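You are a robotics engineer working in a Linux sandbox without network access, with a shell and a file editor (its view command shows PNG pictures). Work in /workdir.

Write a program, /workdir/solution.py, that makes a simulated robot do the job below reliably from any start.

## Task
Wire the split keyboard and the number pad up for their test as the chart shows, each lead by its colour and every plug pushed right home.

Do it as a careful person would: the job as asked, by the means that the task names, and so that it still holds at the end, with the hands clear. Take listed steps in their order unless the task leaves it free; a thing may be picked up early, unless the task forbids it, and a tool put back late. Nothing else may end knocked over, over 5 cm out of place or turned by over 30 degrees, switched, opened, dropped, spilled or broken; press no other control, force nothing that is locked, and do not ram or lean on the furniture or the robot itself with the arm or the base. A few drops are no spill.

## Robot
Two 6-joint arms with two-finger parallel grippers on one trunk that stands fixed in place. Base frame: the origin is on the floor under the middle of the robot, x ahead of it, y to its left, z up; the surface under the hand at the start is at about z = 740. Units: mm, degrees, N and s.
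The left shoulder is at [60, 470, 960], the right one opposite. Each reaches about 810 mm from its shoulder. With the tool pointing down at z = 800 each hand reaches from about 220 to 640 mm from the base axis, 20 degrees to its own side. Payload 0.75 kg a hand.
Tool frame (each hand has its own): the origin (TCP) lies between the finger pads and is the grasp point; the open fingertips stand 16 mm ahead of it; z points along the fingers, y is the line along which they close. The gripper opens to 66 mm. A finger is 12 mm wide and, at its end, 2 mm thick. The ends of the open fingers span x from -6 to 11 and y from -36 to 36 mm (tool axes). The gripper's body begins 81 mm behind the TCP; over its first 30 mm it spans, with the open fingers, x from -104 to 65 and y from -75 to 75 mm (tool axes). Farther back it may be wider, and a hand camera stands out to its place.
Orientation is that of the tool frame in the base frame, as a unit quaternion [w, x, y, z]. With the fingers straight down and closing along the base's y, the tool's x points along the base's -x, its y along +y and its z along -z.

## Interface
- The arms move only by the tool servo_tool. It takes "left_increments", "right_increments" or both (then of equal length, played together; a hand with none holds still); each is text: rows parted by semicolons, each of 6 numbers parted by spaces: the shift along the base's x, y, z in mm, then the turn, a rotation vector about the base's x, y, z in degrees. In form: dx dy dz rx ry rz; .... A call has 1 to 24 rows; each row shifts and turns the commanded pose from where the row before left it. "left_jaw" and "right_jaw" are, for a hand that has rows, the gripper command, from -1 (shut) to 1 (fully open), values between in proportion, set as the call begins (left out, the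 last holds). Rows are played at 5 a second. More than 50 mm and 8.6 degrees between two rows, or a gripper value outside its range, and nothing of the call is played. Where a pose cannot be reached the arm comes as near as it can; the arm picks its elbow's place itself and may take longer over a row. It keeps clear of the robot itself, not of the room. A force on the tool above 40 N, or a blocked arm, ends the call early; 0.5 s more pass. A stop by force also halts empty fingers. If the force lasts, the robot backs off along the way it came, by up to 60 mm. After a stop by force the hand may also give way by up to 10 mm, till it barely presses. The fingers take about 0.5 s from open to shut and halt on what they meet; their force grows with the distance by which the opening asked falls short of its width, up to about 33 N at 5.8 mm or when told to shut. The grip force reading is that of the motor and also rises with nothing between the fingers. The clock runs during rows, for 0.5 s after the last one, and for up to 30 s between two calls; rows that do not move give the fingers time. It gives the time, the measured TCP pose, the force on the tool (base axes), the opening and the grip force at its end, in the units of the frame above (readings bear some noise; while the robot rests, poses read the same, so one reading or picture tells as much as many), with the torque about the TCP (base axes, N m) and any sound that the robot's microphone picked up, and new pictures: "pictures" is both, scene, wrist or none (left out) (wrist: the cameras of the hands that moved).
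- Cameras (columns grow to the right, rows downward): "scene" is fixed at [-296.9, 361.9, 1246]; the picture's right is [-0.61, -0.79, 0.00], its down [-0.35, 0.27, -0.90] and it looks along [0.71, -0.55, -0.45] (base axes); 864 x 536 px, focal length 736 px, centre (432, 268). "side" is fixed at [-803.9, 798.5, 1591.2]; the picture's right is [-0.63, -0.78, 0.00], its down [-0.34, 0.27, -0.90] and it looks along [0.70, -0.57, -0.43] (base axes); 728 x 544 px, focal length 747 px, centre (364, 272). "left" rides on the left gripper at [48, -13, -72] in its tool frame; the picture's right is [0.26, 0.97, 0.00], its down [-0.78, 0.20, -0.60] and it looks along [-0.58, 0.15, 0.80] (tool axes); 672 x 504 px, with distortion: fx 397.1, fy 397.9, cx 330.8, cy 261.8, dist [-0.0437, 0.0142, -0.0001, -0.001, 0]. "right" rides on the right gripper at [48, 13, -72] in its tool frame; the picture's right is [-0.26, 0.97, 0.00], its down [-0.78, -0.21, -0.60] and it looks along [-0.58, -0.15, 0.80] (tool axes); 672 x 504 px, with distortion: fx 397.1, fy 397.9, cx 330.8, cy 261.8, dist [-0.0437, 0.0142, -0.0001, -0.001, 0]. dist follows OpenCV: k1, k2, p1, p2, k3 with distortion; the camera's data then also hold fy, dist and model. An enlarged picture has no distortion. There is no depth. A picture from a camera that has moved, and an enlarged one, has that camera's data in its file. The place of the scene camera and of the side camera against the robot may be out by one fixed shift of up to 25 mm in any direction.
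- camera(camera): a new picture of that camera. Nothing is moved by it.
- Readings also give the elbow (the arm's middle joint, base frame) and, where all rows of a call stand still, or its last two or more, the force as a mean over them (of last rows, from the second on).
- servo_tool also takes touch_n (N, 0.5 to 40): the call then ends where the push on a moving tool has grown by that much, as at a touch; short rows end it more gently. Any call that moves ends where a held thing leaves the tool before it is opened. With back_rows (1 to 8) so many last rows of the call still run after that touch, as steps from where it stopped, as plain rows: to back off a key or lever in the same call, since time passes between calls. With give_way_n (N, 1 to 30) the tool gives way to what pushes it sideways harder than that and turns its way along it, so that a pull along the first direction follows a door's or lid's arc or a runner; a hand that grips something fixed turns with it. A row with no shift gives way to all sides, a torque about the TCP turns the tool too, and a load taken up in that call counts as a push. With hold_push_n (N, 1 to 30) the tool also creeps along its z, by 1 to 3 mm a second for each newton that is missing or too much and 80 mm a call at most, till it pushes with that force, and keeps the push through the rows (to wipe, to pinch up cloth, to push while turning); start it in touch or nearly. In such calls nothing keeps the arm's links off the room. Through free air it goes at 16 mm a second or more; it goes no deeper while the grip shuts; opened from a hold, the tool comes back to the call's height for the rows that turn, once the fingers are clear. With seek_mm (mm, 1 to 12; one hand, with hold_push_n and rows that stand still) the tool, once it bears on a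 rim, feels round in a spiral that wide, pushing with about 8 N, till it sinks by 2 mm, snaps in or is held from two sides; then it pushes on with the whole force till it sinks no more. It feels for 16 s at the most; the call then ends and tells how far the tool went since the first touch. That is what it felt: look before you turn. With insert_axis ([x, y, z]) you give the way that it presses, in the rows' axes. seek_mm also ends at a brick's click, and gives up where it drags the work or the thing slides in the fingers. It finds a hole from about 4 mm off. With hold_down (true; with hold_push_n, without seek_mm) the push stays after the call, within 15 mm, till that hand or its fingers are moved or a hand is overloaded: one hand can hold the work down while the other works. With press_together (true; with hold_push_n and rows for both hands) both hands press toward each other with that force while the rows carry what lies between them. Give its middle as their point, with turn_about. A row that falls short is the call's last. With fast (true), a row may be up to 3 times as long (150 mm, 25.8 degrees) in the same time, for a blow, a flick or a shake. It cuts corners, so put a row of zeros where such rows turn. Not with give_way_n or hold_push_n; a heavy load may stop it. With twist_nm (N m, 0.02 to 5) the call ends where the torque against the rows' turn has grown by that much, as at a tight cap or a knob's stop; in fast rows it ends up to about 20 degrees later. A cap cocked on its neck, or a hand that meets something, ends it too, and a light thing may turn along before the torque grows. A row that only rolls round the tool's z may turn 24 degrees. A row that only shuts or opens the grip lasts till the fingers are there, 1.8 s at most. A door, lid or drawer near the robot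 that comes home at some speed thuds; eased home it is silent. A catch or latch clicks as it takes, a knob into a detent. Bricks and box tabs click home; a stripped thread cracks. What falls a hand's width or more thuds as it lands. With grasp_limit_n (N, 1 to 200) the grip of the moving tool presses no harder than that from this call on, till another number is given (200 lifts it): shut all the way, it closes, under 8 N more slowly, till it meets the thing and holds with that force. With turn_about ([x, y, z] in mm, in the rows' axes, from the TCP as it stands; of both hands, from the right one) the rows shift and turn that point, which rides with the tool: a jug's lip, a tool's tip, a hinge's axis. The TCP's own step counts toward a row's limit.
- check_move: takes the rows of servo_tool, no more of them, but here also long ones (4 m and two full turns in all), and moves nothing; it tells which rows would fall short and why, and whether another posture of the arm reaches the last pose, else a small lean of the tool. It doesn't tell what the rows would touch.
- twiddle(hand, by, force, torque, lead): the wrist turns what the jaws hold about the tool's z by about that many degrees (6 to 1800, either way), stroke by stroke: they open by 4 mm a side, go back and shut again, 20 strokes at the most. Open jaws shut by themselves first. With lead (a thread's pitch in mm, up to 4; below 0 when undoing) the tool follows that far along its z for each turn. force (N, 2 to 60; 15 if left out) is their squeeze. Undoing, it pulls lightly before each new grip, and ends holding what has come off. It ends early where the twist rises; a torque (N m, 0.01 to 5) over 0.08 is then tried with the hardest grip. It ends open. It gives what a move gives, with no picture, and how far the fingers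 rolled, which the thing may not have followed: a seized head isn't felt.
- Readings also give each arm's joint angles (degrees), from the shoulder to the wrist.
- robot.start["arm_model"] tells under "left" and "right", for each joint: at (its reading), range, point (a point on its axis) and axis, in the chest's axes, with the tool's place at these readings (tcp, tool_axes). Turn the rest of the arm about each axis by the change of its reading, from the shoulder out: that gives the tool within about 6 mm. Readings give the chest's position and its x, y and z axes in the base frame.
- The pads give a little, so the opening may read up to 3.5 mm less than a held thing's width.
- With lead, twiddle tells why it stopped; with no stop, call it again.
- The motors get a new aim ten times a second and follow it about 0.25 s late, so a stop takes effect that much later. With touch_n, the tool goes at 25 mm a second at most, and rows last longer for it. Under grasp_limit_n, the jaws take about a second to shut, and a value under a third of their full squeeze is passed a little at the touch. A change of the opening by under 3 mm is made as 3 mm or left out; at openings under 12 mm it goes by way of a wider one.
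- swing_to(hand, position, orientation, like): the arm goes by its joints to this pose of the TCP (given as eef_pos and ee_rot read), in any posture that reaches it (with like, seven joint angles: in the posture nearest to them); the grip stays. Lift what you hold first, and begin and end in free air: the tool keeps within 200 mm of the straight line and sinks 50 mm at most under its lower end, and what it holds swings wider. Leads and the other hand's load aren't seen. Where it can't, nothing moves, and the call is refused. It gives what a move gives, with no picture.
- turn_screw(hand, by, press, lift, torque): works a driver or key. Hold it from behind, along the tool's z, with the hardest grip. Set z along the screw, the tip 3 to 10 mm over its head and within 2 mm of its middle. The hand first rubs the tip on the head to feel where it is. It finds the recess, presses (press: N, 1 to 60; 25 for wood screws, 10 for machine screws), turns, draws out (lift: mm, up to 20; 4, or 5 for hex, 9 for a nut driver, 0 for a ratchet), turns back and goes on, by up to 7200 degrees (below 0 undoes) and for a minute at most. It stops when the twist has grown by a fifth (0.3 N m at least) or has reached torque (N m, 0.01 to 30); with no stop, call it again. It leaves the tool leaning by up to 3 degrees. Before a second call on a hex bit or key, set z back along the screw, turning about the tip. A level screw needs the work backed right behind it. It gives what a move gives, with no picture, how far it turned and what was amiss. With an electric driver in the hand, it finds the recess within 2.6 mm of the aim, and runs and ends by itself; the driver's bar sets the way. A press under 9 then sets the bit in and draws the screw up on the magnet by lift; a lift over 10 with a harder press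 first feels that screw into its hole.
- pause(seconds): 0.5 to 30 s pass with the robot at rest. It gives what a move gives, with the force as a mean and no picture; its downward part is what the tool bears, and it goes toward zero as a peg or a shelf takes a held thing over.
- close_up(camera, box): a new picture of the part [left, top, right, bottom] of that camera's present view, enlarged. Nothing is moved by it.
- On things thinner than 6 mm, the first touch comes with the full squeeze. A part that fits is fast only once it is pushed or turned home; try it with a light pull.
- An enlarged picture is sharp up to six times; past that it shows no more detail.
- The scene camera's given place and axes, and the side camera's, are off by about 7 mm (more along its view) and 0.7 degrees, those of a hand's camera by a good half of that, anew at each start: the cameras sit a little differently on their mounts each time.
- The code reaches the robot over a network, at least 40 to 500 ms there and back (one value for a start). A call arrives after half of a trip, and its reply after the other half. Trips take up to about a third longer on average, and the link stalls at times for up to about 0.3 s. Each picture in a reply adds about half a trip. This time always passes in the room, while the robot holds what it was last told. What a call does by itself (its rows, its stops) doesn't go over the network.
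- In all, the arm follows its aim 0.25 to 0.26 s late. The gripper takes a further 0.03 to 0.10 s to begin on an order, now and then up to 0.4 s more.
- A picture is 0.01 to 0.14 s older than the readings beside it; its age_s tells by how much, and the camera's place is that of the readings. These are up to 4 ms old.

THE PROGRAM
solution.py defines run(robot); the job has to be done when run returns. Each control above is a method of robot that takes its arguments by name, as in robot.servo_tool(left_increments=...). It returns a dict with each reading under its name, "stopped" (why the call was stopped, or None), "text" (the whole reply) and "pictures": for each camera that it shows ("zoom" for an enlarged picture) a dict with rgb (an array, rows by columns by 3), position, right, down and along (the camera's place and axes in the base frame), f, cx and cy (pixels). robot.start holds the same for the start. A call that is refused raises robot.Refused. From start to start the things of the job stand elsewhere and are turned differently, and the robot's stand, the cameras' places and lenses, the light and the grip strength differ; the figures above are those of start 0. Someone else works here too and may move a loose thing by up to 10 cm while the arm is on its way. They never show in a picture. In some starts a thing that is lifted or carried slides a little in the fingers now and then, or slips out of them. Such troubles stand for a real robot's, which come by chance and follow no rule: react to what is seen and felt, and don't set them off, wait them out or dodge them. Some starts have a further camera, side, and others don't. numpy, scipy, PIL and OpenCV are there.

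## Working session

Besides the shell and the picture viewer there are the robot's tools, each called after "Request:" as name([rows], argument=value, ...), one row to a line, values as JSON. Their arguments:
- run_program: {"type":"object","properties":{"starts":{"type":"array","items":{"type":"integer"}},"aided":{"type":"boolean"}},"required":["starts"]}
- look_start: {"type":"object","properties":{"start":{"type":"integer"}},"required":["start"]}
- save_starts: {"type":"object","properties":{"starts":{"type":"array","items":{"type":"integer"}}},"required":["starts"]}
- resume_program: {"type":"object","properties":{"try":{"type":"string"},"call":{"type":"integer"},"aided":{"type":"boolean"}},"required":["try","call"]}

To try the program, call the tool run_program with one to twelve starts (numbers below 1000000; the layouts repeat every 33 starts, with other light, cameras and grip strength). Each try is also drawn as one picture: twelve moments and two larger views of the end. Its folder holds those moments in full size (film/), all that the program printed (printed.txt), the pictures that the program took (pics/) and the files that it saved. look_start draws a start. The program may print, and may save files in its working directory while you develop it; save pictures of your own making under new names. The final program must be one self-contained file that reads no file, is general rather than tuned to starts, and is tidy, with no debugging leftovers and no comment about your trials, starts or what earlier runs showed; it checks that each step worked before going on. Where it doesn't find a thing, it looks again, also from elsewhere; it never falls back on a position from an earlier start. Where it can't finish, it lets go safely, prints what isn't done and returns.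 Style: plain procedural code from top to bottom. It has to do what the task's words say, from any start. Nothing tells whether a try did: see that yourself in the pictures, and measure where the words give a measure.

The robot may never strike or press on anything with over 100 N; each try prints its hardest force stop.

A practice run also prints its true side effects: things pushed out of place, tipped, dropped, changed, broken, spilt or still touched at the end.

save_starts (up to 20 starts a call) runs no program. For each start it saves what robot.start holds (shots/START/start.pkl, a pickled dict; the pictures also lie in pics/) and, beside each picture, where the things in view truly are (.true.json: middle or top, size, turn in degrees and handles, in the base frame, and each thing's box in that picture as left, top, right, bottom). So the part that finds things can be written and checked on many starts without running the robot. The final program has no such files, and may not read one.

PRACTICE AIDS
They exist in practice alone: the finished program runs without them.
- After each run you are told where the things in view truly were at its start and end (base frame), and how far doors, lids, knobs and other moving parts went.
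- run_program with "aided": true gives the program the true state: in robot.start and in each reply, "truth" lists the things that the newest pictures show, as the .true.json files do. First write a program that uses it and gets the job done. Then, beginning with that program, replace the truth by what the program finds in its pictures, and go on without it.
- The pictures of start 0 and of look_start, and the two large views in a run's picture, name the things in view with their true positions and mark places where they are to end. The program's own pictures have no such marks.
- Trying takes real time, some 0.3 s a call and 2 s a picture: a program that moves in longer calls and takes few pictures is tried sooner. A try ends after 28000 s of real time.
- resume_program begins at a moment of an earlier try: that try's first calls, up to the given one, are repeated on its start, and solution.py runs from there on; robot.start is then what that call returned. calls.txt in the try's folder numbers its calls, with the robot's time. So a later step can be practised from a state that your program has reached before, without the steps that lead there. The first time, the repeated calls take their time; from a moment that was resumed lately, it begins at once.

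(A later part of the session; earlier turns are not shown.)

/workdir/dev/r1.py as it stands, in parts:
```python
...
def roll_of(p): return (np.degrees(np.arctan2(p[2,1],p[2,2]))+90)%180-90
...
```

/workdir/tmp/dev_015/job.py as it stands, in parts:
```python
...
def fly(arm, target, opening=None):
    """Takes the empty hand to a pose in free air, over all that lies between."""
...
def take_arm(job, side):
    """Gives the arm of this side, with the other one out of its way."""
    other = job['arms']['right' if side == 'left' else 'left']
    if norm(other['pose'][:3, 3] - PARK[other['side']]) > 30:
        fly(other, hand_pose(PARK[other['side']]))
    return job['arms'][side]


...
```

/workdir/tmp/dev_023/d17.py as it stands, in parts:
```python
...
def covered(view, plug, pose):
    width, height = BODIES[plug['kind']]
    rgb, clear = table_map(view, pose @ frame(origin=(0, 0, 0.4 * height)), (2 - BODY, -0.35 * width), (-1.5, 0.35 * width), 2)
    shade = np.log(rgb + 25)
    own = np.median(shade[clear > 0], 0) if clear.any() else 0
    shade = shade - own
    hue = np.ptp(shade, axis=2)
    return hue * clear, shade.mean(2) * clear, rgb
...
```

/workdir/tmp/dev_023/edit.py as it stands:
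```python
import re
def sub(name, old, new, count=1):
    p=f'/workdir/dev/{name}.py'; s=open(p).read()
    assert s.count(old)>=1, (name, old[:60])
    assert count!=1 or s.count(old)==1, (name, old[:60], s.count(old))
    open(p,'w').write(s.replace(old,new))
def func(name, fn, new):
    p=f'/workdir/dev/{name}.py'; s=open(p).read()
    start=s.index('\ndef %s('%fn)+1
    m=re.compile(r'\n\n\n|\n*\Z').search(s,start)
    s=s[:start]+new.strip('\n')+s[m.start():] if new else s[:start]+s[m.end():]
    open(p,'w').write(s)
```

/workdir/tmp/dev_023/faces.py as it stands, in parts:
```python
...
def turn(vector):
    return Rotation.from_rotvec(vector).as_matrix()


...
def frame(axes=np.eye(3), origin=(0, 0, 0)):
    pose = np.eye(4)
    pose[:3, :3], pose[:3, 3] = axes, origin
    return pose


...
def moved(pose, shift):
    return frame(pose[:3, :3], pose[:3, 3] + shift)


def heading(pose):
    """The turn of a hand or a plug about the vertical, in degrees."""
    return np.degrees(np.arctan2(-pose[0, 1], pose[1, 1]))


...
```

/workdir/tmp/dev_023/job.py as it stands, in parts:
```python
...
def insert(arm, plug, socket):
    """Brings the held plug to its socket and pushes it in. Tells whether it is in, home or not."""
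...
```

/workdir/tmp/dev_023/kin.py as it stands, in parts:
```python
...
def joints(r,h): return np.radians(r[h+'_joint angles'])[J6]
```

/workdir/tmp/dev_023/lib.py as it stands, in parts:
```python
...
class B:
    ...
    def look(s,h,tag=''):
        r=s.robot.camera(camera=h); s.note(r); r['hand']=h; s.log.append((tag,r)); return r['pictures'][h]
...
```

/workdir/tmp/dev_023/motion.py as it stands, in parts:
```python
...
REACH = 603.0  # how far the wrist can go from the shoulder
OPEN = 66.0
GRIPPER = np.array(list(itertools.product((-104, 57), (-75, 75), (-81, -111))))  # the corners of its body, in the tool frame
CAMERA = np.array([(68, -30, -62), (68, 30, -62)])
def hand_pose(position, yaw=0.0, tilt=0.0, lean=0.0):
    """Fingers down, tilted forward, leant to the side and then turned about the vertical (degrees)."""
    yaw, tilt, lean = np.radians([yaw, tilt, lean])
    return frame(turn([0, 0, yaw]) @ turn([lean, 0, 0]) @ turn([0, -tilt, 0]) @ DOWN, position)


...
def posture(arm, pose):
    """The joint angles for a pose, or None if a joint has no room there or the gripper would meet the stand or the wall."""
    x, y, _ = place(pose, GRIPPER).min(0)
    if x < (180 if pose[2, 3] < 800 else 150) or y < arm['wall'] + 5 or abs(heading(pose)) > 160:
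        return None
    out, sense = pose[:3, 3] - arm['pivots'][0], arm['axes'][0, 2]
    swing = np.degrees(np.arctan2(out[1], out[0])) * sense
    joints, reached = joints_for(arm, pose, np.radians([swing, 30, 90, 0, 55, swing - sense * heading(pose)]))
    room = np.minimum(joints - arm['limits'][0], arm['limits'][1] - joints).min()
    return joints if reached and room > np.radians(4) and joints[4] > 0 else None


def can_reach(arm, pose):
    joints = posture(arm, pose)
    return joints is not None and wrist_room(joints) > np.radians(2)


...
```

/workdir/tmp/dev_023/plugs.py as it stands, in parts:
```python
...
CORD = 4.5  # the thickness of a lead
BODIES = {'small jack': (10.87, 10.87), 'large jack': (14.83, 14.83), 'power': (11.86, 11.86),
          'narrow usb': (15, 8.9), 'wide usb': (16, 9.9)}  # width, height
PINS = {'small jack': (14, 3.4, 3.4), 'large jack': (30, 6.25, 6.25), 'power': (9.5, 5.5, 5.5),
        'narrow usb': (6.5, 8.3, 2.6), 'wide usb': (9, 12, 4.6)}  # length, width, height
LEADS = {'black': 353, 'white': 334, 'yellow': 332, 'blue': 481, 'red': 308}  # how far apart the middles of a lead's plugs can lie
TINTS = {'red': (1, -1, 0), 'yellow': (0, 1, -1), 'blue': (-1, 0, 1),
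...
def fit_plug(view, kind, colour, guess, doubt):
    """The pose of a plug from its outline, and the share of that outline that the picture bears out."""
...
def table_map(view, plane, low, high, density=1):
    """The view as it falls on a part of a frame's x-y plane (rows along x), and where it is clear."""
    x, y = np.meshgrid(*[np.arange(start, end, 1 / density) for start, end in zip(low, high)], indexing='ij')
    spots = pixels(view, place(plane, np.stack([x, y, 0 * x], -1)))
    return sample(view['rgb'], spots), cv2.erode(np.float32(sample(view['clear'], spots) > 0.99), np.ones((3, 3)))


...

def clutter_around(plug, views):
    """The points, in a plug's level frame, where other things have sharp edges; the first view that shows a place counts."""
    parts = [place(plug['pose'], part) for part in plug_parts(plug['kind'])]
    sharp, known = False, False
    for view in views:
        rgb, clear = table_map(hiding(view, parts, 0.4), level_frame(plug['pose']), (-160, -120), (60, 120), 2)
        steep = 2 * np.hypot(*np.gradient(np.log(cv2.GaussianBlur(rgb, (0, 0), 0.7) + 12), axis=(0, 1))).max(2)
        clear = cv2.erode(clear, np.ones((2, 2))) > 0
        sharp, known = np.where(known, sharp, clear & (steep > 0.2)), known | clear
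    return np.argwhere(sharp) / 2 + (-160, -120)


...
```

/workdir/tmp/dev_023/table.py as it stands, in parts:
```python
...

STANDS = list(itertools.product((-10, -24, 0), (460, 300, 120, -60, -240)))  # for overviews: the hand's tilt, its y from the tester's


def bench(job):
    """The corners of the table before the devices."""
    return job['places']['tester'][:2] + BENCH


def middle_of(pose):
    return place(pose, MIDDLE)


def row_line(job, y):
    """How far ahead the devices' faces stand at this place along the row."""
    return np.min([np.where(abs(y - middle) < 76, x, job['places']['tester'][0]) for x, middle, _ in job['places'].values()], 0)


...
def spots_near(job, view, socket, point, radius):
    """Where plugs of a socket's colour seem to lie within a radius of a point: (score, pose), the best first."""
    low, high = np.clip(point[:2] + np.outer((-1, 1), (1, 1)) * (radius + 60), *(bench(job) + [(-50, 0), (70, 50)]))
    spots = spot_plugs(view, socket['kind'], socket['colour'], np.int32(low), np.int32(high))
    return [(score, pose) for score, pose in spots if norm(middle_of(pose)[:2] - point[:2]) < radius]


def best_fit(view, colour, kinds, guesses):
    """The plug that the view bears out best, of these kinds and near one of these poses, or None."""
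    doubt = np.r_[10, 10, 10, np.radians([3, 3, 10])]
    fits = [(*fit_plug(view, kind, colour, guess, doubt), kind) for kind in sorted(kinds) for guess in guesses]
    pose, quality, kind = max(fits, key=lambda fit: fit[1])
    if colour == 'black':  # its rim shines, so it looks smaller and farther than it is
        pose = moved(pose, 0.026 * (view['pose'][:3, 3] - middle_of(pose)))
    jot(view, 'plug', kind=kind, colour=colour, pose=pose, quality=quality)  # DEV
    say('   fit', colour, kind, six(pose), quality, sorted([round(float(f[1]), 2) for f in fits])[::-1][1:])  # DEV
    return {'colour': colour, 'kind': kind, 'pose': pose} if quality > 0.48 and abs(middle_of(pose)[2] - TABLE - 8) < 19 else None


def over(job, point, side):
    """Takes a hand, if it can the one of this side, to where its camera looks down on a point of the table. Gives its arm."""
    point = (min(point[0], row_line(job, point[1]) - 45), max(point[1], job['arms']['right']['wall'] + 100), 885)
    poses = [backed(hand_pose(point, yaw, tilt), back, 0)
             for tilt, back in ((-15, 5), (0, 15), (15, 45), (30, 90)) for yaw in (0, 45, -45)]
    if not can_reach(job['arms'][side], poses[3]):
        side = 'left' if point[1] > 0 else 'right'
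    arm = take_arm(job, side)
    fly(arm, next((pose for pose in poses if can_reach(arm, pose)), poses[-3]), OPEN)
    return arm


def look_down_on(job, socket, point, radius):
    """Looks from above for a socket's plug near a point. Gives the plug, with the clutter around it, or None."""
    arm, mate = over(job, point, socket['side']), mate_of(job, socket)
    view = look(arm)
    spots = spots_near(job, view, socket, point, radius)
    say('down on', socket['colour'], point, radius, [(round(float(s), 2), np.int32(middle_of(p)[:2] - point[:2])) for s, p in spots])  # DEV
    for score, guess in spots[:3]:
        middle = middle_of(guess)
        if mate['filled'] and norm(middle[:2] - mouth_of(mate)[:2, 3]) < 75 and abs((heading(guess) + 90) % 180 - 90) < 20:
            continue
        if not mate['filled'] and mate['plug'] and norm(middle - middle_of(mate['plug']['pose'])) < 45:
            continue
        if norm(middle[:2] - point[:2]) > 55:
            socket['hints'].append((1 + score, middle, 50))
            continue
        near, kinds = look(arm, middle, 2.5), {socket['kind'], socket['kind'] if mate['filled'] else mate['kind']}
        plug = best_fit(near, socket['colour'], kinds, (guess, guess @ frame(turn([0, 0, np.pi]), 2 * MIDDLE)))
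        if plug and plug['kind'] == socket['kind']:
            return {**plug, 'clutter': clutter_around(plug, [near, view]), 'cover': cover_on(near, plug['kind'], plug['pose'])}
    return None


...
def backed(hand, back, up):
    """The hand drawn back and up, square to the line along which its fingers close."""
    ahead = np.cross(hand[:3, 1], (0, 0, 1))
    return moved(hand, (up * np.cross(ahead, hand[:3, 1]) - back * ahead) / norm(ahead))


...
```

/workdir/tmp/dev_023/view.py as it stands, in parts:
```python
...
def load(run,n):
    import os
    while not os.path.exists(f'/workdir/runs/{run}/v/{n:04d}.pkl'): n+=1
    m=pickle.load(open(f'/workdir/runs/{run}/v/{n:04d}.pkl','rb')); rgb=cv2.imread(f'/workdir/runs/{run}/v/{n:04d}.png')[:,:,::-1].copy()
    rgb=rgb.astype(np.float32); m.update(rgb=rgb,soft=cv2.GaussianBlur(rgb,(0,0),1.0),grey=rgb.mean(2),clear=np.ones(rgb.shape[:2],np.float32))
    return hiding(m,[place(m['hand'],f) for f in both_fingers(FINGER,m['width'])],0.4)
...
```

```bash
cd /workdir/dev; cat > /tmp/e1.py <<'EOF'
from edit import *
# ---- plugs on edge
sub('plugs', """BODIES = {'small jack': (10.87, 10.87), 'large jack': (14.83, 14.83), 'power': (11.86, 11.86),
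          'narrow usb': (15, 8.9), 'wide usb': (16, 9.9)}  # width, height
PINS = {'small jack': (14, 3.4, 3.4), 'large jack': (30, 6.25, 6.25), 'power': (9.5, 5.5, 5.5),
        'narrow usb': (6.5, 8.3, 2.6), 'wide usb': (9, 12, 4.6)}  # length, width, height
""", """ON_EDGE = ' on edge'  # a flat plug that stands on its narrow side counts as a kind of its own
BODIES = {'small jack': (10.87, 10.87), 'large jack': (14.83, 14.83), 'power': (11.86, 11.86),  # width, height
          'narrow usb': (15, 8.9), 'narrow usb on edge': (8.9, 15), 'wide usb': (16, 9.9), 'wide usb on edge': (9.9, 16)}
PINS = {'small jack': (14, 3.4, 3.4), 'large jack': (30, 6.25, 6.25), 'power': (9.5, 5.5, 5.5),  # length, width, height
        'narrow usb': (6.5, 8.3, 2.6), 'narrow usb on edge': (6.5, 2.6, 8.3), 'wide usb': (9, 12, 4.6), 'wide usb on edge': (9, 4.6, 12)}
""")
sub('plugs', """def clutter_around(plug, views):""", """def roll_of(pose):
    \"\"\"The turn of a plug about its own axis, in degrees.\"\"\"
    return np.degrees(np.arctan2(pose[2, 1], pose[2, 2]))


def clutter_around(plug, views):""")
sub('plugs', """    rgb, clear = table_map(view, pose @ frame(origin=(0, 0, 0.4 * height)), (2 - BODY, -0.35 * width), (-1.5, 0.35 * width), 2)
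""", """    rgb, clear = table_map(view, pose @ frame(origin=(0, 0, 0.4 * height)), (2 - BODY, -0.35 * width), (-1.5, 0.35 * width), 2)
""")
func('table', 'best_fit', '''
def best_fit(view, colour, kinds, guesses):
    """The plug that the view bears out best, of these kinds and near one of these poses, or None."""
    fits = []
    for kind, guess in itertools.product(sorted(kinds), guesses):
        for rank, (stance, roll, roll_doubt, height_doubt) in enumerate(FLAT_TRIALS if 'usb' in kind else ROUND_TRIALS):
            start = guess @ frame(turn([np.radians(roll - roll_of(guess)), 0, 0]))
            pose, quality = fit_plug(view, kind + stance, colour, start, np.r_[10, 10, height_doubt, np.radians([roll_doubt, 3, 10])])
            if colour == 'black' and not rank:  # its rim shines, so it looks smaller and farther than it is
                pose = moved(pose, 0.026 * (view['pose'][:3, 3] - middle_of(pose)))
            if abs(middle_of(pose)[2] - TABLE - 8) < 19 and abs(roll_of(pose)) < 47:
                fits.append((quality - 0.08 * bool(rank), {'colour': colour, 'kind': kind + stance, 'pose': pose}))
    quality, plug = max(fits, key=lambda fit: fit[0], default=(0, None))
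    if plug: jot(view, 'plug', quality=quality, **plug)  # DEV
    if plug: say('   fit', colour, plug['kind'], middle_of(plug['pose']), heading(plug['pose']), 'roll', roll_of(plug['pose']), quality, sorted([round(float(f[0]), 2) for f in fits])[::-1][1:5])  # DEV
    return plug if quality > 0.48 else None
''')
sub('table', """for overviews: the hand's tilt, its y from the tester's
""", """for overviews: the hand's tilt, its y from the tester's
# Trials in fitting a plug, the likeliest first: how it stands, its roll, the doubt of that and the doubt of its height.
FLAT_TRIALS = (('', 0, 3, 10), ('', -35, 15, 10), ('', 35, 15, 10), (ON_EDGE, 0, 15, 10))
ROUND_TRIALS = (('', 0, 3, 10), ('', 0, 3, 0.5))
""")
# ---- looking only from poses that were checked
func('table', 'over', '''
def over(job, point, side):
    """Takes a hand, if it can the one of this side, to where its camera looks down on a point of the table. Gives its arm, or None."""
    x, y = np.clip(point[:2], bench(job)[0] + (0, 100), (row_line(job, point[1]) - 45, np.inf))
    poses = [backed(hand_pose((max(x, 225), y, 885), yaw, tilt), back, 0)
             for tilt, back in ((-15, 5), (0, 15), (15, 45), (30, 90)) for yaw in (0, 45, -45)]
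    if not can_reach(job['arms'][side], poses[3]):
        side = 'left' if y > 0 else 'right'
    for pose in poses:
        if can_reach(job['arms'][side], pose):
            fly(take_arm(job, side), pose, OPEN)
            return job['arms'][side]
    return None
''')
sub('table', """    view = look(arm)
    spots = spots_near(job, view, socket, point, radius)
""", """    if arm is None:
        return None
    view = look(arm)
    spots = spots_near(job, view, socket, point, radius)
""")
sub('table', "if plug and plug['kind'] == socket['kind']:", "if plug and plug['kind'].startswith(socket['kind']):")
sub('motion', """    return joints if reached and room > np.radians(4) and joints[4] > 0 else None""",
"""    return joints if reached and room > np.radians(4) and joints[4] > 0 and joints[1] > LEANT_BACK else None""")
sub('motion', """OPEN = 66.0
""", """LEANT_BACK = np.radians(-32)  # the shoulder's angle beyond which the upper arm comes too near to the stand
OPEN = 66.0
""")
EOF
python /tmp/e1.py; cat > r2.py <<'EOF'
"""offline: over() coverage"""
import sys,pickle,glob; sys.path.insert(0,'/workdir/dev')
from job import *
import table
table.fly=lambda arm,pose,o=None: D.__setitem__('pose',pose)
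for run in sys.argv[1:]:
    job,_=pickle.load(open(sorted(glob.glob('/workdir/runs/%s/cp_*'%run.replace('_','_start')))[0],'rb'))
    low,high=bench(job); print(run,low,high)
    for x in np.arange(high[0]-10,low[0]-60,-30):
        row=''
        for y in np.arange(high[1]+40,low[1],-40):
            a=over(job,np.array([x,y,745]),'left' if y>-50 else 'right')
            if a is None: row+='   -  '
            else:
                p=D['pose']; row+=' %s%3.0f%s'%(a['side'][0],np.degrees(np.arcsin(p[0,2]/max(1e-9,np.cos(np.radians(heading(p)))))),'*' if abs(heading(p))>5 else ' ')
        print('%4.0f'%x,row)
EOF
python r2.py 023_30 023_12 023_4
```

```text
023_30 [ 167.67 -654.83] [417.67 345.17]Traceback (most recent call last):
  File "/tmp/e1.py", line 1, in <module>
    from edit import *
ModuleNotFoundError: No module named 'edit'
Traceback (most recent call last):
  File "/workdir/dev/r2.py", line 12, in <module>
    a=over(job,np.array([x,y,745]),'left' if y>-50 else 'right')
  File "/workdir/dev/table.py", line 57, in over
    arm = take_arm(job, side)
  File "/workdir/dev/devices.py", line 26, in take_arm
    fly(other, hand_pose(PARK[other['side']]))
    ~~~^^^^^^^^^^^^^^^^^^^^^^^^^^^^^^^^^^^^^^^
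  File "/workdir/dev/devices.py", line 19, in fly
    return go(arm, *[pose for pose, end in zip(over, (start, target)) if not near and norm(pose - end) > 5], target, opening=opening)
  File "/workdir/dev/motion.py", line 184, in go
    reply = play(arm, poses[1:] + poses[-1:], opening)
  File "/workdir/dev/motion.py", line 134, in play
    reply = arm['robot'].servo_tool(**options)
            ^^^^^^^^^^^^^^^^^^^^^^^
AttributeError: 'int' object has no attribute 'servo_tool'
```

```bash
cd /workdir/dev; PYTHONPATH=. python /tmp/e1.py; sed -i "s/^table.fly=/table.take_arm=lambda job,side: job['arms'][side]\ntable.fly=/" r2.py; python r2.py 023_30 023_12 023_4
```

```text
023_30 [ 167.67 -654.83] [417.67 345.17]
 408  l-15  l-15  l-15  l-15  l-15  l-15  l-15  l-15  l-15  l-15  l-15* r-15  r-15  r-15  r-15  r-15  r-15  r-15  r-15  r-15  r-15  r-15  r-15  r-15  r-15  r-15 
 378  l-15  l-15  l-15  l-15  l-15  l-15  l-15  l-15  l-15  l-15  l-15* r-15  r-15  r-15  r-15  r-15  r-15  r-15  r-15  r-15  r-15  r-15  r-15  r-15  r-15  r-15 
 348  l-15  l-15  l-15  l-15  l-15  l-15  l-15  l-15  l-15  l-15  l-15  r-15  r-15  r-15  r-15  r-15  r-15  r-15  r-15  r-15  r-15  r-15  r-15  r-15  r-15  r-15 
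 318  l-15  l-15  l-15  l-15  l-15  l-15  l-15  l-15  l-15  l-15  l-15  r-15  r-15  r-15  r-15  r-15  r-15  r-15  r-15  r-15  r-15  r-15  r-15  r-15  r-15  r-15 
 288  l-15  l-15  l-15  l-15  l-15  l-15  l-15  l-15  l-15  l-15  l-15  r-15  r-15  r-15  r-15  r-15  r-15  r-15  r-15  r-15  r-15  r-15  r-15  r-15  r-15  r-15 
 258  l-15  l-15  l-15  l-15  l-15  l-15  l-15  l-15  l-15  l-15  l-15  r-15  r-15  r-15  r-15  r-15  r-15  r-15  r-15  r-15  r-15  r-15  r-15  r-15  r-15  r-15 
 228  l-15  l-15  l-15  l-15  l-15  l-15  l-15  l-15  l-15  l-15  l-15  r-15  r-15  r-15  r-15  r-15  r-15  r-15  r-15  r-15  r-15  r-15  r-15  r-15  r-15  r-15 
 198  l-15  l-15  l-15  l-15  l-15  l-15  l-15  l-15  l-15  l-15  l-15  r-15  r-15  r-15  r-15  r-15  r-15  r-15  r-15  r-15  r-15  r-15  r-15  r-15  r-15  r-15 
 168  l-15  l-15  l-15  l-15  l-15  l-15  l-15  l-15  l-15  l-15  l-15  r-15  r-15  r-15  r-15  r-15  r-15  r-15  r-15  r-15  r-15  r-15  r-15  r-15  r-15  r-15 
 138  l-15  l-15  l-15  l-15  l-15  l-15  l-15  l-15  l-15  l-15  l-15  r-15  r-15  r-15  r-15  r-15  r-15  r-15  r-15  r-15  r-15  r-15  r-15  r-15  r-15  r-15 
023_12 [ 223.1  -647.81] [473.1  352.19]
 463  l-15  l-15  l-15  l-15  l-15  l-15  l-15  l-15  l-15  l-15  r-15* r-15  r-15  r-15  r-15  r-15  r-15  r-15  r-15  r-15  r-15  r-15  r-15  r-15  r-15  r-15 
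 433  l-15  l-15  l-15  l-15  l-15  l-15  l-15  l-15  l-15  l-15  r-15* r-15  r-15  r-15  r-15  r-15  r-15  r-15  r-15  r-15  r-15  r-15  r-15  r-15  r-15  r-15 
 403  l-15  l-15  l-15  l-15  l-15  l-15  l-15  l-15  l-15  l-15  l-15* r-15  r-15  r-15  r-15  r-15  r-15  r-15  r-15  r-15  r-15  r-15  r-15  r-15  r-15  r-15 
 373  l-15  l-15  l-15  l-15  l-15  l-15  l-15  l-15  l-15  l-15  l-15* r-15  r-15  r-15  r-15  r-15  r-15  r-15  r-15  r-15  r-15  r-15  r-15  r-15  r-15  r-15 
 343  l-15  l-15  l-15  l-15  l-15  l-15  l-15  l-15  l-15  l-15  l-15  l-15* r-15  r-15  r-15  r-15  r-15  r-15  r-15  r-15  r-15  r-15  r-15  r-15  r-15  r-15 
 313  l-15  l-15  l-15  l-15  l-15  l-15  l-15  l-15  l-15  l-15  l-15  l-15* r-15  r-15  r-15  r-15  r-15  r-15  r-15  r-15  r-15  r-15  r-15  r-15  r-15  r-15 
 283  l-15  l-15  l-15  l-15  l-15  l-15  l-15  l-15  l-15  l-15  l-15  l-15  r-15  r-15  r-15  r-15  r-15  r-15  r-15  r-15  r-15  r-15  r-15  r-15  r-15  r-15 
 253  l-15  l-15  l-15  l-15  l-15  l-15  l-15  l-15  l-15  l-15  l-15  l-15  r-15  r-15  r-15  r-15  r-15  r-15  r-15  r-15  r-15  r-15  r-15  r-15  r-15  r-15 
 223  l-15  l-15  l-15  l-15  l-15  l-15  l-15  l-15  l-15  l-15  l-15  l-15  r-15  r-15  r-15  r-15  r-15  r-15  r-15  r-15  r-15  r-15  r-15  r-15  r-15  r-15 
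 193  l-15  l-15  l-15  l-15  l-15  l-15  l-15  l-15  l-15  l-15  l-15  l-15  r-15  r-15  r-15  r-15  r-15  r-15  r-15  r-15  r-15  r-15  r-15  r-15  r-15  r-15 
023_4 [ 271.82 -696.33] [521.82 303.67]
 512  l-15  l-15  l-15  l-15  l-15  l-15  l-15  l-15* l  0* r 15  r-15* r-15* r-15  r-15  r-15  r-15  r-15  r-15  r-15  r-15  r-15  r-15  r-15  r-15  r-15  r-15 
 482  l-15  l-15  l-15  l-15  l-15  l-15  l-15  l-15* l  0* r 15  r-15* r-15* r-15  r-15  r-15  r-15  r-15  r-15  r-15  r-15  r-15  r-15  r-15  r-15  r-15  r-15 
 452  l-15  l-15  l-15  l-15  l-15  l-15  l-15  l-15* l-15* r  0  r-15* r-15  r-15  r-15  r-15  r-15  r-15  r-15  r-15  r-15  r-15  r-15  r-15  r-15  r-15  r-15 
 422  l-15  l-15  l-15  l-15  l-15  l-15  l-15  l-15  l-15* r-15* r-15  r-15  r-15  r-15  r-15  r-15  r-15  r-15  r-15  r-15  r-15  r-15  r-15  r-15  r-15  r-15 
 392  l-15  l-15  l-15  l-15  l-15  l-15  l-15  l-15  l-15  l-15* r-15  r-15  r-15  r-15  r-15  r-15  r-15  r-15  r-15  r-15  r-15  r-15  r-15  r-15  r-15  r-15 
 362  l-15  l-15  l-15  l-15  l-15  l-15  l-15  l-15  l-15  l-15* r-15  r-15  r-15  r-15  r-15  r-15  r-15  r-15  r-15  r-15  r-15  r-15  r-15  r-15  r-15  r-15 
 332  l-15  l-15  l-15  l-15  l-15  l-15  l-15  l-15  l-15  l-15  r-15  r-15  r-15  r-15  r-15  r-15  r-15  r-15  r-15  r-15  r-15  r-15  r-15  r-15  r-15  r-15 
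 302  l-15  l-15  l-15  l-15  l-15  l-15  l-15  l-15  l-15  l-15  r-15  r-15  r-15  r-15  r-15  r-15  r-15  r-15  r-15  r-15  r-15  r-15  r-15  r-15  r-15  r-15 
 272  l-15  l-15  l-15  l-15  l-15  l-15  l-15  l-15  l-15  l-15  r-15  r-15  r-15  r-15  r-15  r-15  r-15  r-15  r-15  r-15  r-15  r-15  r-15  r-15  r-15  r-15 
 242  l-15  l-15  l-15  l-15  l-15  l-15  l-15  l-15  l-15  l-15  r-15  r-15  r-15  r-15  r-15  r-15  r-15  r-15  r-15  r-15  r-15  r-15  r-15  r-15  r-15  r-15 
```

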